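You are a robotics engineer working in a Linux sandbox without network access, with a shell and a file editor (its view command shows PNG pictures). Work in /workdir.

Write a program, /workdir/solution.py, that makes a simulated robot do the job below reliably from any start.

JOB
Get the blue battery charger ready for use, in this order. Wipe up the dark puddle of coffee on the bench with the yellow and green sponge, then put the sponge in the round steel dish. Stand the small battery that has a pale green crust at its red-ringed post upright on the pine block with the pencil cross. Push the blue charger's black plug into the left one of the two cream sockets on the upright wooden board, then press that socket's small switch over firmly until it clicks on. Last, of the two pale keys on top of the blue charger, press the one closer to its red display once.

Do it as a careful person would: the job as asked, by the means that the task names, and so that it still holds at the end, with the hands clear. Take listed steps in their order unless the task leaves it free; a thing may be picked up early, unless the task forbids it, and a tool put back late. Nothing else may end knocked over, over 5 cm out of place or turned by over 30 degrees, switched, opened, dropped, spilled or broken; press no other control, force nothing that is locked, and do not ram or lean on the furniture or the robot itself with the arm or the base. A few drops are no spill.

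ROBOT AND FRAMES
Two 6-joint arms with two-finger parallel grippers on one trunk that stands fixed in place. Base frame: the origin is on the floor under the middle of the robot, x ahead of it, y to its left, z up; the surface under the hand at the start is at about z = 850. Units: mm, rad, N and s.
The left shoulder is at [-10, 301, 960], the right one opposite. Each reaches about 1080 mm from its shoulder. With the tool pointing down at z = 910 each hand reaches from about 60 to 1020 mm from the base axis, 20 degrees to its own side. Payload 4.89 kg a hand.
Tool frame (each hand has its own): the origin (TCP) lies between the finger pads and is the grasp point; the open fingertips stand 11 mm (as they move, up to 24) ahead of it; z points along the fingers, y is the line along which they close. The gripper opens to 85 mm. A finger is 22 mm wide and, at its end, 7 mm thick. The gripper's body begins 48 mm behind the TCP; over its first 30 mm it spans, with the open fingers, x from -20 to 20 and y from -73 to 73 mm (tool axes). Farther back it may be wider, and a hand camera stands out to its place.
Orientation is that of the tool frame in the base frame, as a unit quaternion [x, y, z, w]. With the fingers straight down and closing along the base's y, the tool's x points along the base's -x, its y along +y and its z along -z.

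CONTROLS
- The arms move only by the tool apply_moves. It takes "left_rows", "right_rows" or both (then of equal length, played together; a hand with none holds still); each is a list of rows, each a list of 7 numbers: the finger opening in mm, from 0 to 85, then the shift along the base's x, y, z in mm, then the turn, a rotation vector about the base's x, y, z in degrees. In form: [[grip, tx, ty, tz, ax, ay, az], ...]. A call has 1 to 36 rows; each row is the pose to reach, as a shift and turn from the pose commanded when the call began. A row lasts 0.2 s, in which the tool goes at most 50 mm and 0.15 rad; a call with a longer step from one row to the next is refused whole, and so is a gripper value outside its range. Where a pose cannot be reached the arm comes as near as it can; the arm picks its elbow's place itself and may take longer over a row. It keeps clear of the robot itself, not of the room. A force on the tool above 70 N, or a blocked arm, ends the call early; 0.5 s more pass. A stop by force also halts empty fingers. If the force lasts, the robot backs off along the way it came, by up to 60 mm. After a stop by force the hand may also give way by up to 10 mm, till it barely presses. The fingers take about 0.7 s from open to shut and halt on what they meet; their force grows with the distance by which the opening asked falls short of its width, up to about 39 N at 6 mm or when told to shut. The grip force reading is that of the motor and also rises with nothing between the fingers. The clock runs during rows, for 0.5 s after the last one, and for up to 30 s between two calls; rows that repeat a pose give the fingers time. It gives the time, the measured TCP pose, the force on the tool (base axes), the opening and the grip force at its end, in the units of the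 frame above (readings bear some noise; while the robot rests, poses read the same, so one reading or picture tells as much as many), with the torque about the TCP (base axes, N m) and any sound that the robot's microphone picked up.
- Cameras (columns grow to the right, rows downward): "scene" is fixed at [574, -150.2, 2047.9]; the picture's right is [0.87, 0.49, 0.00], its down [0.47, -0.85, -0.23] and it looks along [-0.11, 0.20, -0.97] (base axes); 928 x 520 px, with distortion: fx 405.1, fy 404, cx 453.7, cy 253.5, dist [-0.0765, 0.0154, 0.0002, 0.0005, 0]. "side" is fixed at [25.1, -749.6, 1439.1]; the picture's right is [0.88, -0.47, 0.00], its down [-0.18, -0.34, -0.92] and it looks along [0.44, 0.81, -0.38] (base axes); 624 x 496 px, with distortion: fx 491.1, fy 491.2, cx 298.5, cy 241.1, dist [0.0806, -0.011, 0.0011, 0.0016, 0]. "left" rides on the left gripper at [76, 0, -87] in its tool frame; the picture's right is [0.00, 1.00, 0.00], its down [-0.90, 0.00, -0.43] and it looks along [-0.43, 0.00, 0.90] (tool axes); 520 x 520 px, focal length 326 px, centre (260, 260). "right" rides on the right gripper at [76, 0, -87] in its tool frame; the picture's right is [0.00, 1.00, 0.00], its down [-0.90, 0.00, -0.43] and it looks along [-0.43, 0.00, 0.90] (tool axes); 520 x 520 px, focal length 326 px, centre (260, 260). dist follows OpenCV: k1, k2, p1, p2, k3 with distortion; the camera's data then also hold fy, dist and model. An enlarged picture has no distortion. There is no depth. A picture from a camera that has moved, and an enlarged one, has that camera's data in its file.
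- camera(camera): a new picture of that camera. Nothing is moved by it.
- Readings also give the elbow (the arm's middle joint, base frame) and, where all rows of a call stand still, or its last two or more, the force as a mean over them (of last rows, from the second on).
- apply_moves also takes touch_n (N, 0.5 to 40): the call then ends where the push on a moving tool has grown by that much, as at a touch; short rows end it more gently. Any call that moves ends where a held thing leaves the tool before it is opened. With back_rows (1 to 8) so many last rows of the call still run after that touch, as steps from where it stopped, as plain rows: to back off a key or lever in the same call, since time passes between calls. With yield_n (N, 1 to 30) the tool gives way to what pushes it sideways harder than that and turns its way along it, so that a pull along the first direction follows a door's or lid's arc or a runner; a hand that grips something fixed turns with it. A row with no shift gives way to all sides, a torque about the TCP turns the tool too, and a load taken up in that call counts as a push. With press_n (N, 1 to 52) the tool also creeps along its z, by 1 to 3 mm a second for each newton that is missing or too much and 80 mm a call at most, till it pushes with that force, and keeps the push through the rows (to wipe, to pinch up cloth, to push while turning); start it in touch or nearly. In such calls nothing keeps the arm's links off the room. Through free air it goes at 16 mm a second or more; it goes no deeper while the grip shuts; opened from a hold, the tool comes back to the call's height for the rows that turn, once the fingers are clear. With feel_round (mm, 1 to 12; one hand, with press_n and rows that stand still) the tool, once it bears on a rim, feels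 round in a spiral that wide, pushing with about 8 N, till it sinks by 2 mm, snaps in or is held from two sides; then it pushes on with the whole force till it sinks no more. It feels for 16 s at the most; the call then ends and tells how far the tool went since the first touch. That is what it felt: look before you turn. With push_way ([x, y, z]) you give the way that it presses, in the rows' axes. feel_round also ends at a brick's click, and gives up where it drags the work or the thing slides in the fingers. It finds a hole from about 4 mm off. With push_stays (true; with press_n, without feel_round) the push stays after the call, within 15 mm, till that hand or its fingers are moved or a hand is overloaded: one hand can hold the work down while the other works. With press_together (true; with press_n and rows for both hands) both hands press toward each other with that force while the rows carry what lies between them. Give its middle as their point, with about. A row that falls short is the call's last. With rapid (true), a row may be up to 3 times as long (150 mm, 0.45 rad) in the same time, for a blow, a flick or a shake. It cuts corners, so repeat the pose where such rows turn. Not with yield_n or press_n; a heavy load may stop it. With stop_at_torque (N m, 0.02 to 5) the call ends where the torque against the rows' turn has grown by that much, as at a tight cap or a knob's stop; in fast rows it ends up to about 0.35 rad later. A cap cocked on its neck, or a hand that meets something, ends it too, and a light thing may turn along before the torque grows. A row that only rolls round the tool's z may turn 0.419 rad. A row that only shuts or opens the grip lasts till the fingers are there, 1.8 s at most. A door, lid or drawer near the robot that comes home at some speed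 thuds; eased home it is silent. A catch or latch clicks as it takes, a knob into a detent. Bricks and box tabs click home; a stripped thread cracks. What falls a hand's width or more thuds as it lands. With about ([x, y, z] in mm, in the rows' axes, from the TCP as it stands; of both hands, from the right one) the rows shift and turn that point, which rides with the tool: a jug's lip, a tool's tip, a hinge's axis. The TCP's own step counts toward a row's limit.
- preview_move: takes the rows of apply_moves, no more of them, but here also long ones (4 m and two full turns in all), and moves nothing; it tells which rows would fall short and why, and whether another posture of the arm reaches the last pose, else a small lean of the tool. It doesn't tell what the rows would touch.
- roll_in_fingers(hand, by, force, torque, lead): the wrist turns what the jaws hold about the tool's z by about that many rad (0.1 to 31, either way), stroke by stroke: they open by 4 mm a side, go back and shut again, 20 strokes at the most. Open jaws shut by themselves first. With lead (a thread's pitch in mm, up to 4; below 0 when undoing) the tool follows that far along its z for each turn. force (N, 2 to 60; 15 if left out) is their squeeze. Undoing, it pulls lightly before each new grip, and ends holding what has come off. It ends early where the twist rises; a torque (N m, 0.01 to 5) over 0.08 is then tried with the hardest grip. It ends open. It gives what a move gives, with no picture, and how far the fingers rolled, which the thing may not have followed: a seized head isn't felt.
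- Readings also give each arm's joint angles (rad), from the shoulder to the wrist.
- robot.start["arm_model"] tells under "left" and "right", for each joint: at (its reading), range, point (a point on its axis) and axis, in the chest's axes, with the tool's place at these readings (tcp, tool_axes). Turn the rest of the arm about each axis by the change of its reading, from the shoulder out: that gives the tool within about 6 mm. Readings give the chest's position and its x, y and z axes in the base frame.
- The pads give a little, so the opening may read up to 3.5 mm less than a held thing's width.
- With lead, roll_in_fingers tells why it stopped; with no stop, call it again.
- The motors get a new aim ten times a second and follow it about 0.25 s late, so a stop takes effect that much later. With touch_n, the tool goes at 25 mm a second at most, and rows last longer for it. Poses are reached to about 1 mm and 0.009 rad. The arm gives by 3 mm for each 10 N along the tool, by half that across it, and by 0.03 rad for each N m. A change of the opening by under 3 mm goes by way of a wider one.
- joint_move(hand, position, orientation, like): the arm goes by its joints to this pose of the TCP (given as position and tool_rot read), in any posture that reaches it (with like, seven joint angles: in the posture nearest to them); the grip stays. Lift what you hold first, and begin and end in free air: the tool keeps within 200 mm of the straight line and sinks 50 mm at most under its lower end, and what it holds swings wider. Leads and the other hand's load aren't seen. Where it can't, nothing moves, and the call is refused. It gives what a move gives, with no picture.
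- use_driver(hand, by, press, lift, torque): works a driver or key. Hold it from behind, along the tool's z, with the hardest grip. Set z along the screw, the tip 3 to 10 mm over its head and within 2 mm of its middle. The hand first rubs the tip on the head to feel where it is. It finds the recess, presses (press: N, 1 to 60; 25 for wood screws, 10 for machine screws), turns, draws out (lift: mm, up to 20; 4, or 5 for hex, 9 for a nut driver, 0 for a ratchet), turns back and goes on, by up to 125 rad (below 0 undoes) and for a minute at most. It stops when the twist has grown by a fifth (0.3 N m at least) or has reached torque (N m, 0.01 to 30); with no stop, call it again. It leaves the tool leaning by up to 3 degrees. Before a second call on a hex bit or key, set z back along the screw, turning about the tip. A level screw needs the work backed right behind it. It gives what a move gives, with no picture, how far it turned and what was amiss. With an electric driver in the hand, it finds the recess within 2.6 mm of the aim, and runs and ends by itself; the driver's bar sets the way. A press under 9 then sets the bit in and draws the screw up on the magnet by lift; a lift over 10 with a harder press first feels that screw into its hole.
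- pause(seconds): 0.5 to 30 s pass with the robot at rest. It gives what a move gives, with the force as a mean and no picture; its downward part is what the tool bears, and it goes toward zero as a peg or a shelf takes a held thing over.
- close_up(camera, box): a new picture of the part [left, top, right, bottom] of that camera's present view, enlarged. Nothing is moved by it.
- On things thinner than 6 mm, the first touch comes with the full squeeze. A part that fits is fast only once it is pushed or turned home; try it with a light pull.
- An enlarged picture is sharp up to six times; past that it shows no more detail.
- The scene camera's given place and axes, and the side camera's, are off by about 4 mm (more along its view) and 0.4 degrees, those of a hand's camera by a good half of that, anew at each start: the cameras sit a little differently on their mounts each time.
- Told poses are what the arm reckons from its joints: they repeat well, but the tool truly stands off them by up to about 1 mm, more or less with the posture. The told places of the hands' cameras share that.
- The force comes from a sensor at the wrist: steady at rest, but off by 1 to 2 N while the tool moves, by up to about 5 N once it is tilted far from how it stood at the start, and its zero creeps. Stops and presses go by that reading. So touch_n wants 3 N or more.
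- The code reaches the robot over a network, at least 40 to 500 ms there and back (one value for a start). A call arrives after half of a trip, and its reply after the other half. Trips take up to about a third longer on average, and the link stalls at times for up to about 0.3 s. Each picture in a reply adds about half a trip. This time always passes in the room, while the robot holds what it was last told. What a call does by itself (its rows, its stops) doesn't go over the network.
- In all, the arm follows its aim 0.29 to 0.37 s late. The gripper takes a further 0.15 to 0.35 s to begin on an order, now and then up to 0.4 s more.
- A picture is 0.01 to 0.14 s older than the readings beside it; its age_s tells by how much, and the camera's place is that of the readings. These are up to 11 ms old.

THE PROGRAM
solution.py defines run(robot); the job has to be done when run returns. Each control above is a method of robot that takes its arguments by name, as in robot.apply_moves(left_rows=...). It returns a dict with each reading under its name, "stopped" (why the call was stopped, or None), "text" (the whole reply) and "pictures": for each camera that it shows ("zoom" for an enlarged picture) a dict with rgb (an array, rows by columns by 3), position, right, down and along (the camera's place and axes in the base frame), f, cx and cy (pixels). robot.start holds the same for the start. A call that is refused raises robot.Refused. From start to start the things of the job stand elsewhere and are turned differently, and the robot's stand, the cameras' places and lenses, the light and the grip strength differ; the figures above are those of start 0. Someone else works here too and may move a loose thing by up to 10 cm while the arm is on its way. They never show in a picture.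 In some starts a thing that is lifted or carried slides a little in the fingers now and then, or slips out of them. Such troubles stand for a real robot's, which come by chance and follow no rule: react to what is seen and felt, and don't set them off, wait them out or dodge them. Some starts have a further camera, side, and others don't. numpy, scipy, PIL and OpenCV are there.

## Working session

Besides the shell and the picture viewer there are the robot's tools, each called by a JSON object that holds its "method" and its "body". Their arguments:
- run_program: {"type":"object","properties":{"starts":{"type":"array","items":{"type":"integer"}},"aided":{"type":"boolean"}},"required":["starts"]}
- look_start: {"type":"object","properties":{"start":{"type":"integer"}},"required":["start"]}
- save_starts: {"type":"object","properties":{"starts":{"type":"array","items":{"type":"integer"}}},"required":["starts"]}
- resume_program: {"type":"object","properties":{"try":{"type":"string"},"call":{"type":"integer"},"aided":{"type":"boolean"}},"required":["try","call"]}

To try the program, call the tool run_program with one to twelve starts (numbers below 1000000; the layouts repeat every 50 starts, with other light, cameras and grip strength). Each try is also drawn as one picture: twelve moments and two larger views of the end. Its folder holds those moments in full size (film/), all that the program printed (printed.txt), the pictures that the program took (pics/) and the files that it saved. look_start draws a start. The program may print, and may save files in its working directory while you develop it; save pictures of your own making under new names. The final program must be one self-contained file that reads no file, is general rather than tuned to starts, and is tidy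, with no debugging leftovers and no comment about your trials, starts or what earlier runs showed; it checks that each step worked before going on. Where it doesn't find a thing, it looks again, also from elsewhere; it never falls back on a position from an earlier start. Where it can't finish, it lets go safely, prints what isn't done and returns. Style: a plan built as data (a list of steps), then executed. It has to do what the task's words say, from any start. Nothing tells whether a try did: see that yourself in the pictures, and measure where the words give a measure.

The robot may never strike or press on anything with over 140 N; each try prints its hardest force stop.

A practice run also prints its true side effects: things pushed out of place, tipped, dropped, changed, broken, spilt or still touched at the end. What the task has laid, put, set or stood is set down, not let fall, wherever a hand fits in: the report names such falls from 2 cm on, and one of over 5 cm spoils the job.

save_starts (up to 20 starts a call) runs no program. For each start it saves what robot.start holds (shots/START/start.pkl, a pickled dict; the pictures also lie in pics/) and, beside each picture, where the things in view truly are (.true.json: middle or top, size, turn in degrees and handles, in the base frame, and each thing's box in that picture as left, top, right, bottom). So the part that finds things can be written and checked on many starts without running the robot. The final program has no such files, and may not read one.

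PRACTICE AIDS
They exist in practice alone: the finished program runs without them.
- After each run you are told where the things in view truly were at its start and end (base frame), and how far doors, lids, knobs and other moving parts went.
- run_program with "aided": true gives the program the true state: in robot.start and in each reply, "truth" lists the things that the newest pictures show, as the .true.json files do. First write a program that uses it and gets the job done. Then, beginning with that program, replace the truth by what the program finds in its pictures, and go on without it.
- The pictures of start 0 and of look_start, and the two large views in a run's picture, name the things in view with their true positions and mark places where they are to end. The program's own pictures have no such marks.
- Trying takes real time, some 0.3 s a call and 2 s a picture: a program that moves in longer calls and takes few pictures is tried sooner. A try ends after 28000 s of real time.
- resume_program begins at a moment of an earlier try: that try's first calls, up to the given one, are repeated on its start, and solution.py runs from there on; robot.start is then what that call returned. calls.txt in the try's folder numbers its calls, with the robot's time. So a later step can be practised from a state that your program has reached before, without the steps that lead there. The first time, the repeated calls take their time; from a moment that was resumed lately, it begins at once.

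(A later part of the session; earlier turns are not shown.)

```bash
cd /workdir && cat src/c_find.py
```

```text
# ---------------------------------------------------------------- finding things on the bench

BENCH = 850.0
BENCH_AREA = (vec(450, 60, BENCH), (280, 700))      # middle and half sizes of the part within reach
SPONGE_SIZE, BLOCK_SIZE, BATTERY_SIZE = vec(90, 60, 31), vec(200, 90, 35), vec(151, 65, 94)
DISH_RADIUS, DISH_HEIGHT, DISH_FLOOR = 74.0, 42.0, 14.0
CRUST_OFFSET = 22.5         # from the battery's middle


def ramp(values, low, high):
    return np.clip((values - low) / (high - low), 0, 1)


def flat_pose(point, yaw):
    return Pose(point, turn("z", yaw))


def chart_at(view, height, area):
    middle, half = area
    return Chart(view, Pose([middle[0], middle[1], height]), half, 2.5 if np.max(half) > 250 else 1.6)


def shape_scores(chart, likeness, depth, band):
    """How well a shape fits at each place: alike within, unlike around. depth: mm inside its outline, as a kernel."""
    score, shown = 0, 1
    for part, wanted in (((depth > 1) & (depth < 2 * band), likeness), ((depth < -2) & (depth > -band), 1 - likeness)):
        kernel = part.astype(np.float32) / part.sum()
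        seen, hits = (cv2.filter2D(image.astype(np.float32), -1, kernel, borderType=cv2.BORDER_CONSTANT)
                      for image in (chart.seen, wanted * chart.seen))
        score, shown = score + hits / np.maximum(seen, 0.05), np.minimum(shown, seen)
    return (score - 1) * ramp(shown, 0.05, 0.4) * (0.9 + 0.1 * shown)


def kernel_grid(chart, radius):
    span = np.arange(-int(radius / chart.mm), int(radius / chart.mm) + 1) * chart.mm
    return np.meshgrid(span, span, indexing="ij")


def best_rectangle(chart, likeness, size, band, allowed=True, yaws=range(0, 180, 4)):
    """The pose and score of the rectangle that best covers what is alike."""
    x, y = kernel_grid(chart, np.hypot(*size[:2]) / 2 + band)
    best = (-1.0, None)
    for yaw in yaws:
        c, s = turn("z", yaw)[:2, 0]
        depth = np.minimum(size[0] / 2 - np.abs(c * x + s * y), size[1] / 2 - np.abs(c * y - s * x))
        scores = shape_scores(chart, likeness, depth, band) * allowed
        at = np.unravel_index(scores.argmax(), scores.shape)
        if scores[at] > best[0]:
            best = (float(scores[at]), flat_pose(chart.points[at], yaw))
    return best


def snap_box(view, top, size, sign, silhouette):
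    """Refines the pose of a box's top face on its edges; with silhouette, a side in view counts by its foot."""
    eye, segments = top.inv()(view.at), []
    for axis in (0, 1):
        for side in (-1, 1):
            out, along = side * np.eye(3)[axis], np.eye(3)[1 - axis]
            middle = out * size[axis] / 2
            if silhouette and (eye - middle) @ out > 0:
                middle = middle - UP * size[2]
            half = along * (size[1 - axis] / 2 - 9)
            segments.append((middle - half, middle + half, out, sign))
    points, ways, signs = edge_points(segments, 3.0)

    def outline(values):
        pose = flat_pose([values[0], values[1], top.p[2]], values[2])
        return pose(points), ways @ pose.R.T, signs
    reach = max(4.0, 6 * view.scale(top.p))
    values, share = snap(view, outline, [*top.p[:2], heading(top.R[:, 0])], (reach, 0.6 * reach, 3, 2), [8, 8, 8])
    return flat_pose([values[0], values[1], top.p[2]], values[2]), share


def blobs(chart, mask, thinnest, sizes):
    """The patches of a mask, without its thin parts, whose areas (square mm) lie within the sizes."""
    labels, count = ndimage.label(cv2.morphologyEx((mask & chart.seen).astype(np.uint8), cv2.MORPH_OPEN,
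                                                   disc(thinnest / 2 / chart.mm)))
    areas = np.bincount(labels.ravel(), minlength=count + 1) * chart.mm ** 2
    return [labels == label for label in range(1, count + 1) if sizes[0] < areas[label] < sizes[1]]


def greenness(chart):
    return ramp(chart.tint[..., 1] / (chart.tint[..., 0] + 0.02), 1.7, 2.1) * (chart.rgb[..., 1] > 1.1 * chart.rgb[..., 2])


def find_sponge(view, area, floor=BENCH):
    """Like the other finders: (score, pose of the top face), or None."""
    chart = chart_at(view, floor + SPONGE_SIZE[2], area)
    red, green, blue = np.moveaxis(chart.tint + 0.02, -1, 0)
    yellowness = ramp(green / red, 1.25, 1.4) * ramp(green / blue, 0.95, 1.15) * ramp(green, 1.2, 1.6)
    for likeness in (greenness(chart), yellowness):
        score, top = best_rectangle(chart, likeness, SPONGE_SIZE, band=10.0)
        if score > 0.62:
            return score, snap_box(view, top, SPONGE_SIZE - [1, 1, 0], 0, False)[0]
    return None


def sponge_slide(view, top):
    """How far along its length a held sponge sits from a pose, judged by its end under the camera; None if unseen."""
    toward = np.sign(top.inv()(view.at)[0])
    chart = Chart(view, top, (110, 70), 1.0)
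    strip = slice(58, 83)
    green = (greenness(chart)[:, strip].mean(1) > 0.5)[::int(toward)]
    seen = chart.seen[:, strip].all(1)[::int(toward)]
    ends = np.flatnonzero(green[:-1] & seen[1:] & ~green[1:] & ndimage.binary_opening(green, np.ones(12))[:-1])
    return toward * (ends[-1] - 110 + 0.5 - SPONGE_SIZE[0] / 2) if len(ends) else None


def find_block(view, area):
    chart = chart_at(view, BENCH + BLOCK_SIZE[2], area)
    red, green, blue = np.moveaxis(chart.tint + 0.02, -1, 0)
    around = cv2.blur(np.clip(green, 0.5, 1.4) * chart.seen, (121, 121)) / (cv2.blur(chart.seen * 1.0, (121, 121)) + 1e-3)
    likeness = (ramp(green / (0.6 * around + 0.4), 1.05, 1.45) * ramp(green / red, 1.02, 1.12)
                * ramp(blue / red, 2.3, 1.9) * ramp(green / red, 1.7, 1.5))
    score, top = best_rectangle(chart, likeness, BLOCK_SIZE, band=16.0)
    if score < 0.4:
        return None
    top, share = snap_box(view, top, BLOCK_SIZE, 0, True)
    return (score, top) if share > 0.55 else None


def find_battery(view, area, floor=BENCH):
    """The black battery whose pale green crust lies between its middle and a red ring."""
    chart = chart_at(view, floor + BATTERY_SIZE[2], area)
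    red, green, blue = np.moveaxis(chart.tint + 0.02, -1, 0)
    black, reds = blackness(chart.rgb, chart.wood), (red > 1.7 * green) & (red > 0.7)
    greenish = (chart.rgb[..., 1] > chart.rgb[..., 2] * 1.06) & (green > 1.45 * red)
    found = []
    for brightness in (1.15, 1.7, 2.3):
        for crust in blobs(chart, (green > brightness) & (green > 1.3 * red) & (blue > 1.6 * red), 8, (500, 1500)):
            away = ndimage.distance_transform_edt(~crust) * chart.mm
            collar = reds & (away < 15)
            if min((greenish & crust).sum() / 120, collar.sum() / 25) * chart.mm ** 2 < 1:
                continue
            if black[(away > 3) & (away < 11)].mean() < 0.3:
                continue
            spot = chart.points[crust].mean(0)
            way = unit(spot - chart.points[collar].mean(0))
            likeness = fill_glints(black | (away < 5) | (reds & (away < 30)), 900 / chart.mm ** 2)
            allowed = np.linalg.norm(chart.points - spot - CRUST_OFFSET * way, axis=-1) < 15
            score, top = best_rectangle(chart, likeness * 1.0, BATTERY_SIZE, 10.0, allowed, heading(way) + np.arange(-32, 33, 4))
            found.append((score, top @ Pose([top.inv()(spot)[0] + CRUST_OFFSET, 0, 0])))
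    score, top = max(found, key=lambda pair: pair[0], default=(0.0, None))
    return (score, snap_box(view, top, BATTERY_SIZE, 1, True)[0]) if score > 0.4 else None


def fit_rim(view, near):
    """The dish's rim, by its edge alone, within a finger's width of a point: (share seen, pose), or None."""
    out = np.c_[ring(1.0, 120), np.zeros(120)]
    ways = np.array([out, np.cross(UP, out)])
    tones, span = log_tones(view), np.arange(-16, 17, 1.5)
    places = near + np.stack(np.meshgrid(span, span, [0]), -1).reshape(-1, 1, 3)
    inner, outer = (sample(tones, view.project(places + radius * out)) for radius in (DISH_RADIUS - 1, DISH_RADIUS + 3))
    contrast = np.minimum(np.abs(inner - outer).mean(-1), 0.4) * view.sees(places + DISH_RADIUS * out)
    rough = places[contrast.sum(1).argmax(), 0]
    reach = max(4.0, 2.5 * view.scale(rough))
    values, share = snap(view, lambda v: (vec(*v, rough[2]) + DISH_RADIUS * out, ways, np.zeros(120)),
                         rough[:2], (reach, 0.7 * reach), [5, 5], max(1.2, 0.9 * view.scale(rough)))
    return (share, Pose([*values, rough[2]])) if share > 0.45 else None


def find_dish(view, area):
    chart = chart_at(view, BENCH + DISH_HEIGHT, area)
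    red, green, blue = np.moveaxis(chart.tint + 0.02, -1, 0)
    steel = np.maximum(ramp(blue / red, 1.2, 1.65) * ramp(blue, 0.7, 1.1), greenness(chart))
    x, y = kernel_grid(chart, DISH_RADIUS + 24)
    scores = shape_scores(chart, steel, DISH_RADIUS - np.hypot(x, y), 24.0)
    at = np.unravel_index(scores.argmax(), scores.shape)
    rim = fit_rim(view, chart.points[at]) if scores[at] > 0.4 else None
    return rim and (float(scores[at]), rim[1])


def wetness(chart):
    """Where the bench shows the deep red-brown of coffee."""
    red, green, blue = np.moveaxis(cv2.GaussianBlur(chart.tint.astype(np.float32), (0, 0), 1.0 / chart.mm) + 0.02, -1, 0)
    return (blue < 0.6 * red) & (green < 0.84 * red) & (green > 0.42 * red) & (green < 0.8) & (red > 0.3) & chart.seen


def beads(chart):
    """Where small drops of coffee show: much darker and redder than the bench just around them."""
    rgb = cv2.GaussianBlur(chart.rgb, (0, 0), 0.7 / chart.mm)
    around = cv2.medianBlur(rgb.astype(np.uint8), 2 * int(16 / chart.mm) + 1)
    red, green, blue = np.moveaxis((rgb + 2) / (around + 2.0), -1, 0)
    on_wood = (np.abs(np.log(around[..., 1] / chart.wood[1] + 0.01)) < 0.6) & (around[..., 0] > 1.2 * around[..., 1])
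    return (green < 0.66) & (blue < 0.76 * red) & (green < 0.92 * red) & (red > 0.35) & on_wood & chart.seen


def find_puddle(view, area):
    """(score, pose at its middle, its points), or None."""
    chart = chart_at(view, BENCH, area)
    wet = wetness(chart).astype(np.uint8)
    cores = cv2.morphologyEx(wet, cv2.MORPH_OPEN, disc(7 / chart.mm))
    labels, count = ndimage.label(cv2.morphologyEx(cores, cv2.MORPH_CLOSE, disc(10 / chart.mm)))
    best = None
    for label in range(1, count + 1):
        blob = labels == label
        away = ndimage.distance_transform_edt(~blob) * chart.mm
        size = blob.sum() * chart.mm ** 2
        around = (away > 4) & (away < 14) & chart.seen
        if not 1200 < size < 20000 or not around.any():
            continue
        blue = chart.tint[..., 2]
        score = (1 - np.median(blue[blob]) / np.median(blue[around])) * min(1.0, size / 3500)
        if score > 0.25 and (best is None or score > best[0]):
            points = chart.points[blob | ((away < 8) & (wet > 0))]
            best = (float(score), Pose((points.min(0) + points.max(0)) / 2), points)
    return best


def find_plugs(view, area, height=BENCH + 26):
    """Places of round black things of the plug's size that lie free, as (score, point), the likeliest first."""
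    chart = chart_at(view, height, area)
    black = fill_glints(blackness(chart.rgb, chart.wood), 200 / chart.mm ** 2)
    x, y = kernel_grid(chart, 38)
    radius = np.hypot(x, y)
    scores = shape_scores(chart, black * 1.0, np.where(radius < 20, 17 - radius, np.minimum(0, 22 - radius)), 11.0)
    peaks = (scores == ndimage.maximum_filter(scores, int(40 / chart.mm))) & (scores > 0.45) & chart.seen
    return sorted(zip(scores[peaks].tolist(), chart.points[peaks]), key=lambda found: -found[0])


def stray_things(view, point, half):
    """Points of the leads, and of small pale things, that lie round a point on the bench."""
    chart = Chart(view, Pose([*point[:2], BENCH + 10]), half, 1.5)
    red, green, _ = np.moveaxis(chart.tint + 0.02, -1, 0)
    leads = blobs(chart, blackness(chart.rgb, chart.wood), 2, (90, 1e6))
    bits = blobs(chart, (green > 1.6) & (red > 1.3), 15, (250, 1200))
    return [np.vstack([chart.points[blob][::5] for blob in found] + [np.full((1, 3), 9e3)]) for found in (leads, bits)]
```

{"method": "run_program", "body": {"starts": [11,19,62,6,63,53,60,65,68,55,52,59], "aided": true}}

```text
start 11: the program ran to its end; ended at 1339 s after 692 calls; force stops 0; side effects: none; picture: runs/015_start11/film.png
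truly, at the start (base frame, mm): sponge middle [349.0, 224.0, 866.0]; steel parts dish middle [348.0, 439.0, 871.0], turned 144.0 degrees; gate battery middle [501.0, -275.0, 897.0], turned 92.0 degrees; marked pine block middle [444.0, 4.0, 867.0], turned -174.0 degrees; blue charger plug middle [574.0, -104.0, 871.0], turned -139.0 degrees; inner bench outlet middle [698.0, -250.0, 1003.0], turned -90.0 degrees; inner bench outlet switch middle [675.0, -245.0, 1033.0], turned to 0.0 degrees (shut 0.0, open 48.0); rate key middle [831.0, 274.0, 940.0], slid to -0.0 (shut 0.0, open 2.0); outer bench outlet switch middle [675.0, -345.0, 1033.0], turned to 0.0 degrees (shut 0.0, open 48.0); cartridge fuse middle [434.0, -170.0, 857.0], turned -80.0 degrees; cartridge fuse middle [434.0, -245.0, 857.0], turned -105.0 degrees; wood chip middle [593.0, -45.0, 852.0], turned -120.0 degrees
truly, at the end (base frame, mm): sponge middle [351.0, 437.0, 880.0]; steel parts dish middle [348.0, 439.0, 871.0], turned 144.0 degrees; gate battery middle [443.0, 4.0, 932.0], turned 6.0 degrees; marked pine block middle [444.0, 4.0, 867.0], turned -174.0 degrees; blue charger plug middle [574.0, -104.0, 871.0], turned -139.0 degrees; inner bench outlet middle [698.0, -250.0, 1003.0], turned -90.0 degrees; inner bench outlet switch middle [675.0, -245.0, 1033.0], turned to 0.0 degrees (shut 0.0, open 48.0); rate key middle [831.0, 274.0, 940.0], slid to -0.0 (shut 0.0, open 2.0); outer bench outlet switch middle [675.0, -345.0, 1033.0], turned to 0.0 degrees (shut 0.0, open 48.0); wire brush middle [450.0, -500.0, 870.0], turned -85.0 degrees; alarm battery middle [560.0, -500.0, 897.0], turned -98.0 degrees; degreaser spray middle [325.0, -710.0, 985.0], turned -90.0 degrees; cartridge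 fuse middle [434.0, -245.0, 857.0], turned -105.0 degrees
truly, parts that move: inner bench outlet switch turns from 0 (shut) to 48 (open) degrees: 0 at the start, 0 to 0 on the way, 0 at the end; rate key slides from 0 (shut) to 2 (open) mm: -0 at the start, -0 to -0 on the way, -0 at the end; outer bench outlet switch turns from 0 (shut) to 48 (open) degrees: 0 at the start, 0 to 0 on the way, 0 at the end; start key slides from 0 (shut) to 2 (open) mm: -0 at the start, -0 to -0 on the way, -0 at the end; blue charger black clamp lever turns from 0 (shut) to 28 (open) degrees: -0 at the start, -0 to -0 on the way, -0 at the end; blue charger red clamp lever turns from 0 (shut) to 28 (open) degrees: -0 at the start, -0 to -0 on the way, -0 at the end; parts case lid turns from 0 (shut) to 110 (open) degrees: -0 at the start, -0 to -0 on the way, -0 at the end
Trying to push the plug into the left socket: could not find the plug.
Trying to push the plug into the left socket: could not find the plug.
Trying to push the plug into the left socket: could not find the plug.
Trying to push the plug into the left socket: could not find the plug.
Trying to push the plug into the left socket: could not find the plug.
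Trying to push the plug into the left socket: could not find the plug.
Trying to push the plug into the left socket: could not find the plug.
Trying to push the plug into the left socket: could not find the plug.
Trying to push the plug into the left socket: could not find the plug.
Trying to push the plug into the left socket: could not find the plug.
Trying to push the plug into the left socket: could not find the plug.
Trying to push the plug into the left socket: could not find the plug.
Not done: push the plug into the left socket; switch the socket on; press the key nearer the display; take the hands clear.

start 19: the program ran to its end; ended at 458 s after 204 calls; force stops 0; side effects: none; picture: runs/015_start19/film.png
truly, at the start (base frame, mm): sponge middle [380.0, 238.0, 866.0]; steel parts dish middle [348.0, 577.0, 871.0], turned -110.0 degrees; gate battery middle [495.0, -290.0, 897.0], turned -87.0 degrees; marked pine block middle [276.0, -91.0, 867.0], turned 91.0 degrees; blue charger plug middle [521.0, -104.0, 871.0], turned -67.0 degrees; inner bench outlet middle [648.0, -250.0, 1003.0], turned -90.0 degrees; inner bench outlet switch middle [625.0, -245.0, 1033.0], turned to 0.0 degrees (shut 0.0, open 48.0); rate key middle [781.0, 274.0, 940.0], slid to -0.0 (shut 0.0, open 2.0)
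truly, at the end (base frame, mm): sponge middle [349.0, 572.0, 880.0]; steel parts dish middle [348.0, 577.0, 871.0], turned -110.0 degrees; gate battery middle [276.0, -88.0, 932.0], turned -89.0 degrees; marked pine block middle [276.0, -91.0, 867.0], turned 91.0 degrees; blue charger plug middle [626.0, -250.0, 979.0], turned -90.0 degrees; inner bench outlet middle [648.0, -250.0, 1003.0], turned -90.0 degrees; inner bench outlet switch middle [625.0, -255.0, 1033.0], turned to 48.0 degrees (shut 0.0, open 48.0); rate key middle [781.0, 274.0, 940.0], slid to -0.0 (shut 0.0, open 2.0); spray bottle trigger middle [275.0, -673.0, 1075.0], turned to -0.0 degrees (shut 0.0, open 20.0); outer bench outlet switch middle [625.0, -345.0, 1033.0], turned to 0.0 degrees (shut 0.0, open 48.0); wire brush middle [400.0, -500.0, 870.0], turned -85.0 degrees; alarm battery middle [510.0, -500.0, 897.0], turned -98.0 degrees; degreaser spray middle [275.0, -710.0, 985.0], turned -90.0 degrees; cartridge fuse middle [384.0, -245.0, 857.0], turned -105.0 degrees
truly, parts that move: inner bench outlet switch turns from 0 (shut) to 48 (open) degrees: 0 at the start, 0 to 48 on the way, 48 at the end; rate key slides from 0 (shut) to 2 (open) mm: -0 at the start, -0 to -0 on the way, -0 at the end; outer bench outlet switch turns from 0 (shut) to 48 (open) degrees: 0 at the start, 0 to 0 on the way, 0 at the end; start key slides from 0 (shut) to 2 (open) mm: -0 at the start, -0 to -0 on the way, -0 at the end; blue charger black clamp lever turns from 0 (shut) to 28 (open) degrees: -0 at the start, -0 to -0 on the way, -0 at the end; blue charger red clamp lever turns from 0 (shut) to 28 (open) degrees: -0 at the start, -0 to -0 on the way, -0 at the end; drill chuck turns from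 0 (shut) to 360 (open) degrees: 0 at the start, 0 to 0 on the way, 0 at the end; drill trigger slides from 0 (shut) to 7 (open) mm: -0 at the start, -0 to -0 on the way, -0 at the end
Trying to stand the battery on the block: the battery is not held by its middle.
Trying to stand the battery on the block: the battery is not held by its middle.
Trying to push the plug into the left socket: the pins did not go into the slots.
The job is done.

start 62: the program ran to its end; ended at 365 s after 168 calls; force stops 0; side effects: none; picture: runs/015_start62/film.png
truly, at the start (base frame, mm): sponge middle [317.0, 116.0, 866.0]; steel parts dish middle [530.0, 293.0, 871.0], turned 49.0 degrees; gate battery middle [506.0, -255.0, 897.0], turned 90.0 degrees; marked pine block middle [390.0, -21.0, 867.0], turned 177.0 degrees; blue charger plug middle [559.0, -10.0, 875.0], turned -91.0 degrees; inner bench outlet middle [698.0, -300.0, 1003.0], turned -90.0 degrees; inner bench outlet switch middle [675.0, -295.0, 1033.0], turned to 0.0 degrees (shut 0.0, open 48.0); rate key middle [831.0, 224.0, 940.0], slid to -0.0 (shut 0.0, open 2.0); outer bench outlet switch middle [675.0, -395.0, 1033.0], turned to 0.0 degrees (shut 0.0, open 48.0); cartridge fuse middle [434.0, -220.0, 857.0], turned -80.0 degrees; cartridge fuse middle [434.0, -295.0, 857.0], turned -105.0 degrees
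truly, at the end (base frame, mm): sponge middle [538.0, 292.0, 880.0]; steel parts dish middle [530.0, 293.0, 871.0], turned 49.0 degrees; gate battery middle [390.0, -22.0, 932.0], turned 177.0 degrees; marked pine block middle [390.0, -21.0, 867.0], turned 177.0 degrees; blue charger plug middle [675.0, -300.0, 979.0], turned -91.0 degrees; inner bench outlet middle [698.0, -300.0, 1003.0], turned -90.0 degrees; inner bench outlet switch middle [675.0, -305.0, 1033.0], turned to 48.0 degrees (shut 0.0, open 48.0); rate key middle [831.0, 224.0, 940.0], slid to -0.0 (shut 0.0, open 2.0); outer bench outlet switch middle [675.0, -395.0, 1033.0], turned to 0.0 degrees (shut 0.0, open 48.0); cartridge fuse middle [434.0, -295.0, 857.0], turned -105.0 degrees; wire brush middle [450.0, -550.0, 870.0], turned -85.0 degrees; alarm battery middle [560.0, -550.0, 897.0], turned -98.0 degrees
truly, parts that move: inner bench outlet switch turns from 0 (shut) to 48 (open) degrees: 0 at the start, 0 to 48 on the way, 48 at the end; rate key slides from 0 (shut) to 2 (open) mm: -0 at the start, -0 to -0 on the way, -0 at the end; outer bench outlet switch turns from 0 (shut) to 48 (open) degrees: 0 at the start, 0 to 0 on the way, 0 at the end; start key slides from 0 (shut) to 2 (open) mm: -0 at the start, -0 to -0 on the way, -0 at the end; blue charger black clamp lever turns from 0 (shut) to 28 (open) degrees: -0 at the start, -0 to -0 on the way, -0 at the end; blue charger red clamp lever turns from 0 (shut) to 28 (open) degrees: -0 at the start, -0 to -0 on the way, -0 at the end; multimeter dial turns from 0 (shut) to 180 (open) degrees: 0 at the start, 0 to 0 on the way, 0 at the end
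The job is done.

start 6: the program ran to its end; ended at 343 s after 151 calls; force stops 0; side effects: none; picture: runs/015_start6/film.png
truly, at the start (base frame, mm): sponge middle [260.0, 322.0, 866.0]; steel parts dish middle [398.0, 499.0, 871.0], turned 4.0 degrees; gate battery middle [479.0, -206.0, 897.0], turned 93.0 degrees; marked pine block middle [302.0, 49.0, 867.0], turned -145.0 degrees; blue charger plug middle [539.0, 23.0, 871.0], turned 118.0 degrees; inner bench outlet middle [648.0, -250.0, 1003.0], turned -90.0 degrees; inner bench outlet switch middle [625.0, -245.0, 1033.0], turned to 0.0 degrees (shut 0.0, open 48.0); rate key middle [781.0, 274.0, 940.0], slid to -0.0 (shut 0.0, open 2.0); cartridge fuse middle [384.0, -170.0, 857.0], turned -80.0 degrees; outer bench outlet switch middle [625.0, -345.0, 1033.0], turned to 0.0 degrees (shut 0.0, open 48.0); cartridge fuse middle [384.0, -245.0, 857.0], turned -105.0 degrees; wood chip middle [543.0, -45.0, 852.0], turned -120.0 degrees
truly, at the end (base frame, mm): sponge middle [399.0, 498.0, 880.0]; steel parts dish middle [398.0, 499.0, 871.0], turned 4.0 degrees; gate battery middle [301.0, 51.0, 932.0], turned 36.0 degrees; marked pine block middle [302.0, 49.0, 867.0], turned -145.0 degrees; blue charger plug middle [626.0, -250.0, 979.0], turned -90.0 degrees; inner bench outlet middle [648.0, -250.0, 1003.0], turned -90.0 degrees; inner bench outlet switch middle [625.0, -255.0, 1033.0], turned to 48.0 degrees (shut 0.0, open 48.0); rate key middle [781.0, 274.0, 940.0], slid to -0.0 (shut 0.0, open 2.0); spray bottle trigger middle [275.0, -673.0, 1075.0], turned to -0.0 degrees (shut 0.0, open 20.0); outer bench outlet switch middle [625.0, -345.0, 1033.0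], turned to 0.0 degrees (shut 0.0, open 48.0); wire brush middle [400.0, -500.0, 870.0], turned -85.0 degrees; alarm battery middle [510.0, -500.0, 897.0], turned -98.0 degrees; degreaser spray middle [275.0, -710.0, 985.0], turned -90.0 degrees; cartridge fuse middle [384.0, -245.0, 857.0], turned -105.0 degrees
truly, parts that move: inner bench outlet switch turns from 0 (shut) to 48 (open) degrees: 0 at the start, 0 to 48 on the way, 48 at the end; rate key slides from 0 (shut) to 2 (open) mm: -0 at the start, -0 to -0 on the way, -0 at the end; outer bench outlet switch turns from 0 (shut) to 48 (open) degrees: 0 at the start, 0 to 0 on the way, 0 at the end; start key slides from 0 (shut) to 2 (open) mm: -0 at the start, -0 to -0 on the way, -0 at the end; blue charger black clamp lever turns from 0 (shut) to 28 (open) degrees: -0 at the start, -0 to -0 on the way, -0 at the end; blue charger red clamp lever turns from 0 (shut) to 28 (open) degrees: -0 at the start, -0 to -0 on the way, -0 at the end; drill trigger slides from 0 (shut) to 7 (open) mm: -0 at the start, -0 to -0 on the way, -0 at the end; drill chuck turns from 0 (shut) to 360 (open) degrees: 0 at the start, 0 to 0 on the way, 0 at the end
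Trying to push the plug into the left socket: the pins did not go into the slots.
The job is done.

start 63: the program ran to its end; ended at 566 s after 247 calls; force stops 0; side effects: none; picture: runs/015_start63/film.png
truly, at the start (base frame, mm): sponge middle [349.0, 92.0, 866.0]; steel parts dish middle [382.0, 508.0, 871.0], turned -66.0 degrees; gate battery middle [472.0, -233.0, 897.0], turned -78.0 degrees; marked pine block middle [288.0, -69.0, 867.0], turned 83.0 degrees; blue charger plug middle [571.0, 17.0, 871.0], turned -157.0 degrees; inner bench outlet middle [648.0, -250.0, 1003.0], turned -90.0 degrees; inner bench outlet switch middle [625.0, -245.0, 1033.0], turned to 0.0 degrees (shut 0.0, open 48.0); rate key middle [781.0, 274.0, 940.0], slid to -0.0 (shut 0.0, open 2.0); blue charger mains cord middle [649.0, 48.0, 882.0]; outer bench outlet switch middle [625.0, -345.0, 1033.0], turned to 0.0 degrees (shut 0.0, open 48.0)
truly, at the end (base frame, mm): sponge middle [386.0, 508.0, 880.0]; steel parts dish middle [382.0, 508.0, 871.0], turned -66.0 degrees; gate battery middle [288.0, -68.0, 932.0], turned -97.0 degrees; marked pine block middle [288.0, -69.0, 867.0], turned 83.0 degrees; blue charger plug middle [626.0, -250.0, 979.0], turned -90.0 degrees; inner bench outlet middle [648.0, -250.0, 1003.0], turned -90.0 degrees; inner bench outlet switch middle [625.0, -255.0, 1033.0], turned to 48.0 degrees (shut 0.0, open 48.0); rate key middle [781.0, 274.0, 940.0], slid to -0.0 (shut 0.0, open 2.0); spray bottle trigger middle [275.0, -673.0, 1075.0], turned to -0.0 degrees (shut 0.0, open 20.0); outer bench outlet switch middle [625.0, -345.0, 1033.0], turned to 0.0 degrees (shut 0.0, open 48.0); wire brush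 middle [400.0, -500.0, 870.0], turned -85.0 degrees; alarm battery middle [510.0, -500.0, 897.0], turned -98.0 degrees; degreaser spray middle [275.0, -710.0, 985.0], turned -90.0 degrees; cartridge fuse middle [384.0, -245.0, 857.0], turned -105.0 degrees
truly, parts that move: inner bench outlet switch turns from 0 (shut) to 48 (open) degrees: 0 at the start, 0 to 48 on the way, 48 at the end; rate key slides from 0 (shut) to 2 (open) mm: -0 at the start, -0 to -0 on the way, -0 at the end; outer bench outlet switch turns from 0 (shut) to 48 (open) degrees: 0 at the start, 0 to 0 on the way, 0 at the end; start key slides from 0 (shut) to 2 (open) mm: -0 at the start, -0 to -0 on the way, -0 at the end; blue charger black clamp lever turns from 0 (shut) to 28 (open) degrees: -0 at the start, -0 to -0 on the way, -0 at the end; blue charger red clamp lever turns from 0 (shut) to 28 (open) degrees: -0 at the start, -0 to -0 on the way, -0 at the end; drill trigger slides from 0 (shut) to 7 (open) mm: -0 at the start, -0 to -0 on the way, -0 at the end; drill chuck turns from 0 (shut) to 360 (open) degrees: 0 at the start, 0 to 0 on the way, 0 at the end
Trying to push the plug into the left socket: the left hand missed the plug.
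Trying to push the plug into the left socket: the left hand missed the plug.
Trying to push the plug into the left socket: the left hand missed the plug.
Trying to push the plug into the left socket: the pins did not go into the slots.
The job is done.

start 53: the program ran to its end; ended at 333 s after 124 calls; force stops 0; side effects: none; picture: runs/015_start53/film.png
truly, at the start (base frame, mm): sponge middle [284.0, 411.0, 866.0]; steel parts dish middle [448.0, 388.0, 871.0], turned 100.0 degrees; gate battery middle [495.0, -240.0, 897.0], turned -87.0 degrees; marked pine block middle [370.0, -23.0, 867.0], turned 0.0 degrees; blue charger plug middle [553.0, 86.0, 871.0], turned 165.0 degrees; inner bench outlet middle [648.0, -200.0, 1003.0], turned -90.0 degrees; inner bench outlet switch middle [625.0, -195.0, 1033.0], turned to 0.0 degrees (shut 0.0, open 48.0); rate key middle [781.0, 324.0, 940.0], slid to -0.0 (shut 0.0, open 2.0); outer bench outlet switch middle [625.0, -295.0, 1033.0], turned to 0.0 degrees (shut 0.0, open 48.0); cartridge fuse middle [384.0, -120.0, 857.0], turned -80.0 degrees; cartridge fuse middle [384.0, -195.0, 857.0], turned -105.0 degrees
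truly, at the end (base frame, mm): sponge middle [454.0, 385.0, 880.0]; steel parts dish middle [448.0, 388.0, 871.0], turned 100.0 degrees; gate battery middle [370.0, -24.0, 932.0], turned 1.0 degrees; marked pine block middle [370.0, -23.0, 867.0], turned 0.0 degrees; blue charger plug middle [626.0, -200.0, 979.0], turned -90.0 degrees; inner bench outlet middle [648.0, -200.0, 1003.0], turned -90.0 degrees; inner bench outlet switch middle [625.0, -205.0, 1033.0], turned to 48.0 degrees (shut 0.0, open 48.0); rate key middle [781.0, 324.0, 940.0], slid to -0.0 (shut 0.0, open 2.0); spray bottle trigger middle [275.0, -623.0, 1075.0], turned to -0.0 degrees (shut 0.0, open 20.0); outer bench outlet switch middle [625.0, -295.0, 1033.0], turned to 0.0 degrees (shut 0.0, open 48.0); wire brush middle [400.0, -450.0, 870.0], turned -85.0 degrees; alarm battery middle [510.0, -450.0, 897.0], turned -98.0 degrees; degreaser spray middle [275.0, -660.0, 985.0], turned -90.0 degrees
truly, parts that move: inner bench outlet switch turns from 0 (shut) to 48 (open) degrees: 0 at the start, 0 to 48 on the way, 48 at the end; rate key slides from 0 (shut) to 2 (open) mm: -0 at the start, -0 to -0 on the way, -0 at the end; outer bench outlet switch turns from 0 (shut) to 48 (open) degrees: 0 at the start, 0 to 0 on the way, 0 at the end; start key slides from 0 (shut) to 2 (open) mm: -0 at the start, -0 to -0 on the way, -0 at the end; blue charger black clamp lever turns from 0 (shut) to 28 (open) degrees: -0 at the start, -0 to -0 on the way, -0 at the end; blue charger red clamp lever turns from 0 (shut) to 28 (open) degrees: -0 at the start, -0 to -0 on the way, -0 at the end; drill trigger slides from 0 (shut) to 7 (open) mm: -0 at the start, -0 to -0 on the way, -0 at the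 end; multimeter dial turns from 0 (shut) to 180 (open) degrees: 0 at the start, 0 to 0 on the way, 0 at the end
The job is done.

start 60: the program ran to its end; ended at 337 s after 152 calls; force stops 0; side effects: none; picture: runs/015_start60/film.png
truly, at the start (base frame, mm): sponge middle [415.0, -68.0, 866.0]; steel parts dish middle [379.0, 413.0, 871.0], turned -84.0 degrees; gate battery middle [509.0, -325.0, 897.0], turned 126.0 degrees; marked pine block middle [278.0, -61.0, 867.0], turned -94.0 degrees; blue charger plug middle [536.0, -49.0, 873.0], turned -17.0 degrees; inner bench outlet middle [648.0, -300.0, 1003.0], turned -90.0 degrees; inner bench outlet switch middle [625.0, -295.0, 1033.0], turned to 0.0 degrees (shut 0.0, open 48.0); rate key middle [781.0, 224.0, 940.0], slid to -0.0 (shut 0.0, open 2.0); outer bench outlet switch middle [625.0, -395.0, 1033.0], turned to 0.0 degrees (shut 0.0, open 48.0); cartridge fuse middle [384.0, -220.0, 857.0], turned -80.0 degrees; cartridge fuse middle [384.0, -295.0, 857.0], turned -105.0 degrees
truly, at the end (base frame, mm): sponge middle [383.0, 414.0, 880.0]; steel parts dish middle [379.0, 413.0, 871.0], turned -84.0 degrees; gate battery middle [278.0, -59.0, 932.0], turned 86.0 degrees; marked pine block middle [278.0, -61.0, 867.0], turned -94.0 degrees; blue charger plug middle [626.0, -300.0, 979.0], turned -90.0 degrees; inner bench outlet middle [648.0, -300.0, 1003.0], turned -90.0 degrees; inner bench outlet switch middle [625.0, -305.0, 1033.0], turned to 48.0 degrees (shut 0.0, open 48.0); rate key middle [781.0, 224.0, 940.0], slid to -0.0 (shut 0.0, open 2.0); outer bench outlet switch middle [625.0, -395.0, 1033.0], turned to 0.0 degrees (shut 0.0, open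 48.0); alarm battery middle [510.0, -550.0, 897.0], turned -98.0 degrees; wire brush middle [400.0, -550.0, 870.0], turned -85.0 degrees; cartridge fuse middle [384.0, -295.0, 857.0], turned -105.0 degrees
truly, parts that move: inner bench outlet switch turns from 0 (shut) to 48 (open) degrees: 0 at the start, 0 to 48 on the way, 48 at the end; rate key slides from 0 (shut) to 2 (open) mm: -0 at the start, -0 to -0 on the way, -0 at the end; outer bench outlet switch turns from 0 (shut) to 48 (open) degrees: 0 at the start, 0 to 0 on the way, 0 at the end; start key slides from 0 (shut) to 2 (open) mm: -0 at the start, -0 to -0 on the way, -0 at the end; blue charger black clamp lever turns from 0 (shut) to 28 (open) degrees: -0 at the start, -0 to -0 on the way, -0 at the end; blue charger red clamp lever turns from 0 (shut) to 28 (open) degrees: -0 at the start, -0 to -0 on the way, -0 at the end; spray bottle trigger turns from 0 (shut) to 20 (open) degrees: -0 at the start, -0 to -0 on the way, -0 at the end; drill chuck turns from 0 (shut) to 360 (open) degrees: 0 at the start, 0 to 0 on the way, 0 at the end
Trying to wipe up the coffee: the left hand missed the sponge.
The job is done.

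start 65: the program ran to its end; ended at 333 s after 142 calls; force stops 0; side effects: none; picture: runs/015_start65/film.png
truly, at the start (base frame, mm): sponge middle [327.0, 192.0, 866.0]; steel parts dish middle [363.0, 520.0, 871.0], turned -176.0 degrees; gate battery middle [456.0, -201.0, 897.0], turned -88.0 degrees; marked pine block middle [324.0, 53.0, 867.0], turned 167.0 degrees; blue charger plug middle [531.0, 24.0, 870.0], turned -130.0 degrees; inner bench outlet middle [648.0, -200.0, 1003.0], turned -90.0 degrees; inner bench outlet switch middle [625.0, -195.0, 1033.0], turned to 0.0 degrees (shut 0.0, open 48.0); rate key middle [781.0, 324.0, 940.0], slid to -0.0 (shut 0.0, open 2.0); outer bench outlet switch middle [625.0, -295.0, 1033.0], turned to 0.0 degrees (shut 0.0, open 48.0); cartridge fuse middle [384.0, -120.0, 857.0], turned -80.0 degrees; cartridge fuse middle [384.0, -195.0, 857.0], turned -105.0 degrees; wood chip middle [547.0, -2.0, 852.0], turned -135.0 degrees
truly, at the end (base frame, mm): sponge middle [367.0, 518.0, 880.0]; steel parts dish middle [363.0, 520.0, 871.0], turned -176.0 degrees; gate battery middle [327.0, 51.0, 932.0], turned -13.0 degrees; marked pine block middle [324.0, 53.0, 867.0], turned 167.0 degrees; blue charger plug middle [626.0, -200.0, 979.0], turned -90.0 degrees; inner bench outlet middle [648.0, -200.0, 1003.0], turned -90.0 degrees; inner bench outlet switch middle [625.0, -205.0, 1033.0], turned to 48.0 degrees (shut 0.0, open 48.0); rate key middle [781.0, 324.0, 940.0], slid to -0.0 (shut 0.0, open 2.0); spray bottle trigger middle [275.0, -623.0, 1075.0], turned to -0.0 degrees (shut 0.0, open 20.0); outer bench outlet switch middle [625.0, -295.0, 1033.0], turned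 to 0.0 degrees (shut 0.0, open 48.0); wire brush middle [400.0, -450.0, 870.0], turned -85.0 degrees; alarm battery middle [510.0, -450.0, 897.0], turned -98.0 degrees; degreaser spray middle [275.0, -660.0, 985.0], turned -90.0 degrees
truly, parts that move: inner bench outlet switch turns from 0 (shut) to 48 (open) degrees: 0 at the start, 0 to 48 on the way, 48 at the end; rate key slides from 0 (shut) to 2 (open) mm: -0 at the start, -0 to -0 on the way, -0 at the end; outer bench outlet switch turns from 0 (shut) to 48 (open) degrees: 0 at the start, 0 to 0 on the way, 0 at the end; start key slides from 0 (shut) to 2 (open) mm: -0 at the start, -0 to -0 on the way, -0 at the end; blue charger black clamp lever turns from 0 (shut) to 28 (open) degrees: -0 at the start, -0 to -0 on the way, -0 at the end; blue charger red clamp lever turns from 0 (shut) to 28 (open) degrees: -0 at the start, -0 to -0 on the way, -0 at the end; drill chuck turns from 0 (shut) to 360 (open) degrees: 0 at the start, 0 to 0 on the way, 0 at the end; multimeter dial turns from 0 (shut) to 180 (open) degrees: 0 at the start, 0 to 0 on the way, 0 at the end
The job is done.

start 68: the program ran to its end; ended at 347 s after 142 calls; force stops 0; side effects: none; picture: runs/015_start68/film.png
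truly, at the start (base frame, mm): sponge middle [387.0, 257.0, 866.0]; steel parts dish middle [365.0, 530.0, 871.0], turned -85.0 degrees; gate battery middle [493.0, -216.0, 897.0], turned 50.0 degrees; marked pine block middle [368.0, 80.0, 867.0], turned 74.0 degrees; blue charger plug middle [570.0, 78.0, 869.0], turned -51.0 degrees; inner bench outlet middle [648.0, -200.0, 1003.0], turned -90.0 degrees; inner bench outlet switch middle [625.0, -195.0, 1033.0], turned to 0.0 degrees (shut 0.0, open 48.0); rate key middle [781.0, 324.0, 940.0], slid to -0.0 (shut 0.0, open 2.0); outer bench outlet switch middle [625.0, -295.0, 1033.0], turned to 0.0 degrees (shut 0.0, open 48.0); cartridge fuse middle [384.0, -120.0, 857.0], turned -80.0 degrees; cartridge fuse middle [384.0, -195.0, 857.0], turned -105.0 degrees; wood chip middle [543.0, 5.0, 852.0], turned -120.0 degrees
truly, at the end (base frame, mm): sponge middle [369.0, 530.0, 880.0]; steel parts dish middle [365.0, 530.0, 871.0], turned -85.0 degrees; gate battery middle [369.0, 79.0, 932.0], turned 74.0 degrees; marked pine block middle [368.0, 80.0, 867.0], turned 74.0 degrees; blue charger plug middle [626.0, -200.0, 979.0], turned -90.0 degrees; inner bench outlet middle [648.0, -200.0, 1003.0], turned -90.0 degrees; inner bench outlet switch middle [625.0, -205.0, 1033.0], turned to 48.0 degrees (shut 0.0, open 48.0); rate key middle [781.0, 324.0, 940.0], slid to -0.0 (shut 0.0, open 2.0); spray bottle trigger middle [275.0, -623.0, 1075.0], turned to -0.0 degrees (shut 0.0, open 20.0); outer bench outlet switch middle [625.0, -295.0, 1033.0], turned to 0.0 degrees (shut 0.0, open 48.0); wire brush middle [400.0, -450.0, 870.0], turned -85.0 degrees; alarm battery middle [510.0, -450.0, 897.0],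 turned -98.0 degrees; degreaser spray middle [275.0, -660.0, 985.0], turned -90.0 degrees
truly, parts that move: inner bench outlet switch turns from 0 (shut) to 48 (open) degrees: 0 at the start, 0 to 48 on the way, 48 at the end; rate key slides from 0 (shut) to 2 (open) mm: -0 at the start, -0 to -0 on the way, -0 at the end; outer bench outlet switch turns from 0 (shut) to 48 (open) degrees: 0 at the start, 0 to 0 on the way, 0 at the end; start key slides from 0 (shut) to 2 (open) mm: -0 at the start, -0 to -0 on the way, -0 at the end; blue charger black clamp lever turns from 0 (shut) to 28 (open) degrees: -0 at the start, -0 to -0 on the way, -0 at the end; blue charger red clamp lever turns from 0 (shut) to 28 (open) degrees: -0 at the start, -0 to -0 on the way, -0 at the end; drill trigger slides from 0 (shut) to 7 (open) mm: -0 at the start, -0 to -0 on the way, -0 at the end; drill chuck turns from 0 (shut) to 360 (open) degrees: 0 at the start, 0 to 0 on the way, 0 at the end
The job is done.

start 55: the program ran to its end; ended at 387 s after 169 calls; force stops 0; side effects: none; picture: runs/015_start55/film.png
truly, at the start (base frame, mm): sponge middle [314.0, 263.0, 866.0]; steel parts dish middle [338.0, 556.0, 871.0], turned -62.0 degrees; gate battery middle [495.0, -240.0, 897.0], turned -87.0 degrees; marked pine block middle [301.0, 17.0, 867.0], turned -16.0 degrees; blue charger plug middle [552.0, 73.0, 869.0], turned -62.0 degrees; inner bench outlet middle [648.0, -200.0, 1003.0], turned -90.0 degrees; inner bench outlet switch middle [625.0, -195.0, 1033.0], turned to 0.0 degrees (shut 0.0, open 48.0); rate key middle [781.0, 324.0, 940.0], slid to -0.0 (shut 0.0, open 2.0); outer bench outlet switch middle [625.0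, -295.0, 1033.0], turned to 0.0 degrees (shut 0.0, open 48.0); cartridge fuse middle [384.0, -120.0, 857.0], turned -80.0 degrees; cartridge fuse middle [384.0, -195.0, 857.0], turned -105.0 degrees; start key middle [764.0, 303.0, 940.0], slid to -0.0 (shut 0.0, open 2.0)
truly, at the end (base frame, mm): sponge middle [341.0, 557.0, 880.0]; steel parts dish middle [338.0, 556.0, 871.0], turned -62.0 degrees; gate battery middle [305.0, 15.0, 932.0], turned -16.0 degrees; marked pine block middle [301.0, 17.0, 867.0], turned -16.0 degrees; blue charger plug middle [626.0, -200.0, 979.0], turned -90.0 degrees; inner bench outlet middle [648.0, -200.0, 1003.0], turned -90.0 degrees; inner bench outlet switch middle [625.0, -205.0, 1033.0], turned to 48.0 degrees (shut 0.0, open 48.0); rate key middle [781.0, 324.0, 940.0], slid to -0.0 (shut 0.0, open 2.0); spray bottle trigger middle [275.0, -623.0, 1075.0], turned to -0.0 degrees (shut 0.0, open 20.0); outer bench outlet switch middle [625.0, -295.0, 1033.0], turned to 0.0 degrees (shut 0.0, open 48.0); wire brush middle [400.0, -450.0, 870.0], turned -85.0 degrees; alarm battery middle [510.0, -450.0, 897.0], turned -98.0 degrees; degreaser spray middle [275.0, -660.0, 985.0], turned -90.0 degrees
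truly, parts that move: inner bench outlet switch turns from 0 (shut) to 48 (open) degrees: 0 at the start, 0 to 48 on the way, 48 at the end; rate key slides from 0 (shut) to 2 (open) mm: -0 at the start, -0 to -0 on the way, -0 at the end; outer bench outlet switch turns from 0 (shut) to 48 (open) degrees: 0 at the start, 0 to 0 on the way, 0 at the end; start key slides from 0 (shut) to 2 (open) mm: -0 at the start, -0 to -0 on the way, -0 at the end; blue charger black clamp lever turns from 0 (shut) to 28 (open) degrees: -0 at the start, -0 to -0 on the way, -0 at the end; blue charger red clamp lever turns from 0 (shut) to 28 (open) degrees: -0 at the start, -0 to -0 on the way, -0 at the end; drill trigger slides from 0 (shut) to 7 (open) mm: -0 at the start, -0 to -0 on the way, -0 at the end; drill chuck turns from 0 (shut) to 360 (open) degrees: 0 at the start, 0 to 0 on the way, 0 at the end
Trying to push the plug into the left socket: the pins did not go into the slots.
The job is done.

start 52: the program ran to its end; ended at 281 s after 126 calls; force stops 0; side effects: none; picture: runs/015_start52/film.png
truly, at the start (base frame, mm): sponge middle [388.0, 167.0, 866.0]; steel parts dish middle [297.0, 355.0, 871.0], turned -24.0 degrees; gate battery middle [510.0, -270.0, 897.0], turned -119.0 degrees; marked pine block middle [396.0, -12.0, 867.0], turned -141.0 degrees; blue charger plug middle [554.0, -91.0, 871.0], turned 135.0 degrees; inner bench outlet middle [648.0, -250.0, 1003.0], turned -90.0 degrees; inner bench outlet switch middle [625.0, -245.0, 1033.0], turned to 0.0 degrees (shut 0.0, open 48.0); rate key middle [781.0, 274.0, 940.0], slid to -0.0 (shut 0.0, open 2.0); outer bench outlet switch middle [625.0, -345.0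, 1033.0], turned to 0.0 degrees (shut 0.0, open 48.0); cartridge fuse middle [384.0, -170.0, 857.0], turned -80.0 degrees; cartridge fuse middle [384.0, -245.0, 857.0], turned -105.0 degrees
truly, at the end (base frame, mm): sponge middle [300.0, 353.0, 880.0]; steel parts dish middle [297.0, 355.0, 871.0], turned -24.0 degrees; gate battery middle [394.0, -14.0, 932.0], turned -142.0 degrees; marked pine block middle [396.0, -12.0, 867.0], turned -141.0 degrees; blue charger plug middle [626.0, -250.0, 979.0], turned -90.0 degrees; inner bench outlet middle [648.0, -250.0, 1003.0], turned -90.0 degrees; inner bench outlet switch middle [625.0, -255.0, 1033.0], turned to 48.0 degrees (shut 0.0, open 48.0); rate key middle [781.0, 274.0, 940.0], slid to -0.0 (shut 0.0, open 2.0); spray bottle trigger middle [275.0, -673.0, 1075.0], turned to -0.0 degrees (shut 0.0, open 20.0); outer bench outlet switch middle [625.0, -345.0, 1033.0], turned to 0.0 degrees (shut 0.0, open 48.0); wire brush middle [400.0, -500.0, 870.0], turned -85.0 degrees; alarm battery middle [510.0, -500.0, 897.0], turned -98.0 degrees; degreaser spray middle [275.0, -710.0, 985.0], turned -90.0 degrees; cartridge fuse middle [384.0, -245.0, 857.0], turned -105.0 degrees
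truly, parts that move: inner bench outlet switch turns from 0 (shut) to 48 (open) degrees: 0 at the start, 0 to 48 on the way, 48 at the end; rate key slides from 0 (shut) to 2 (open) mm: -0 at the start, -0 to -0 on the way, -0 at the end; outer bench outlet switch turns from 0 (shut) to 48 (open) degrees: 0 at the start, 0 to 0 on the way, 0 at the end; start key slides from 0 (shut) to 2 (open) mm: -0 at the start, -0 to -0 on the way, -0 at the end; blue charger black clamp lever turns from 0 (shut) to 28 (open) degrees: -0 at the start, -0 to -0 on the way, -0 at the end; blue charger red clamp lever turns from 0 (shut) to 28 (open) degrees: -0 at the start, -0 to -0 on the way, -0 at the end; drill trigger slides from 0 (shut) to 7 (open) mm: -0 at the start, -0 to -0 on the way, -0 at the end; spray bottle trigger turns from 0 (shut) to 20 (open) degrees: -0 at the start, -0 to -0 on the way, -0 at the end
The job is done.

start 59: the program ran to its end; ended at 327 s after 126 calls; force stops 0; side effects: none; picture: runs/015_start59/film.png
truly, at the start (base frame, mm): sponge middle [446.0, -70.0, 866.0]; steel parts dish middle [477.0, 260.0, 871.0], turned -162.0 degrees; gate battery middle [505.0, -275.0, 897.0], turned -66.0 degrees; marked pine block middle [287.0, -61.0, 867.0], turned 114.0 degrees; blue charger plug middle [542.0, -42.0, 871.0], turned 150.0 degrees; inner bench outlet middle [648.0, -300.0, 1003.0], turned -90.0 degrees; inner bench outlet switch middle [625.0, -295.0, 1033.0], turned to 0.0 degrees (shut 0.0, open 48.0); rate key middle [781.0, 224.0, 940.0], slid to -0.0 (shut 0.0, open 2.0); outer bench outlet switch middle [625.0, -395.0, 1033.0], turned to 0.0 degrees (shut 0.0, open 48.0); cartridge fuse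 middle [384.0, -220.0, 857.0], turned -80.0 degrees; cartridge fuse middle [384.0, -295.0, 857.0], turned -105.0 degrees
truly, at the end (base frame, mm): sponge middle [481.0, 262.0, 880.0]; steel parts dish middle [477.0, 260.0, 871.0], turned -162.0 degrees; gate battery middle [286.0, -59.0, 932.0], turned -66.0 degrees; marked pine block middle [287.0, -61.0, 867.0], turned 114.0 degrees; blue charger plug middle [626.0, -300.0, 979.0], turned -91.0 degrees; inner bench outlet middle [648.0, -300.0, 1003.0], turned -90.0 degrees; inner bench outlet switch middle [625.0, -305.0, 1033.0], turned to 48.0 degrees (shut 0.0, open 48.0); rate key middle [781.0, 224.0, 940.0], slid to -0.0 (shut 0.0, open 2.0); spray bottle trigger middle [275.0, -723.0, 1075.0], turned to -0.0 degrees (shut 0.0, open 20.0); outer bench outlet switch middle [625.0, -395.0, 1033.0], turned to 0.0 degrees (shut 0.0, open 48.0); alarm battery middle [510.0, -550.0, 897.0], turned -98.0 degrees; wire brush middle [400.0, -550.0, 870.0], turned -85.0 degrees; cartridge fuse middle [384.0, -295.0, 857.0], turned -105.0 degrees
truly, parts that move: inner bench outlet switch turns from 0 (shut) to 48 (open) degrees: 0 at the start, 0 to 48 on the way, 48 at the end; rate key slides from 0 (shut) to 2 (open) mm: -0 at the start, -0 to -0 on the way, -0 at the end; outer bench outlet switch turns from 0 (shut) to 48 (open) degrees: 0 at the start, 0 to 0 on the way, 0 at the end; start key slides from 0 (shut) to 2 (open) mm: -0 at the start, -0 to -0 on the way, -0 at the end; blue charger black clamp lever turns from 0 (shut) to 28 (open) degrees: -0 at the start, -0 to -0 on the way, -0 at the end; blue charger red clamp lever turns from 0 (shut) to 28 (open) degrees: -0 at the start, -0 to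 -0 on the way, -0 at the end; spray bottle trigger turns from 0 (shut) to 20 (open) degrees: -0 at the start, -0 to -0 on the way, -0 at the end; multimeter dial turns from 0 (shut) to 180 (open) degrees: 0 at the start, 0 to 0 on the way, 0 at the end
The job is done.
```

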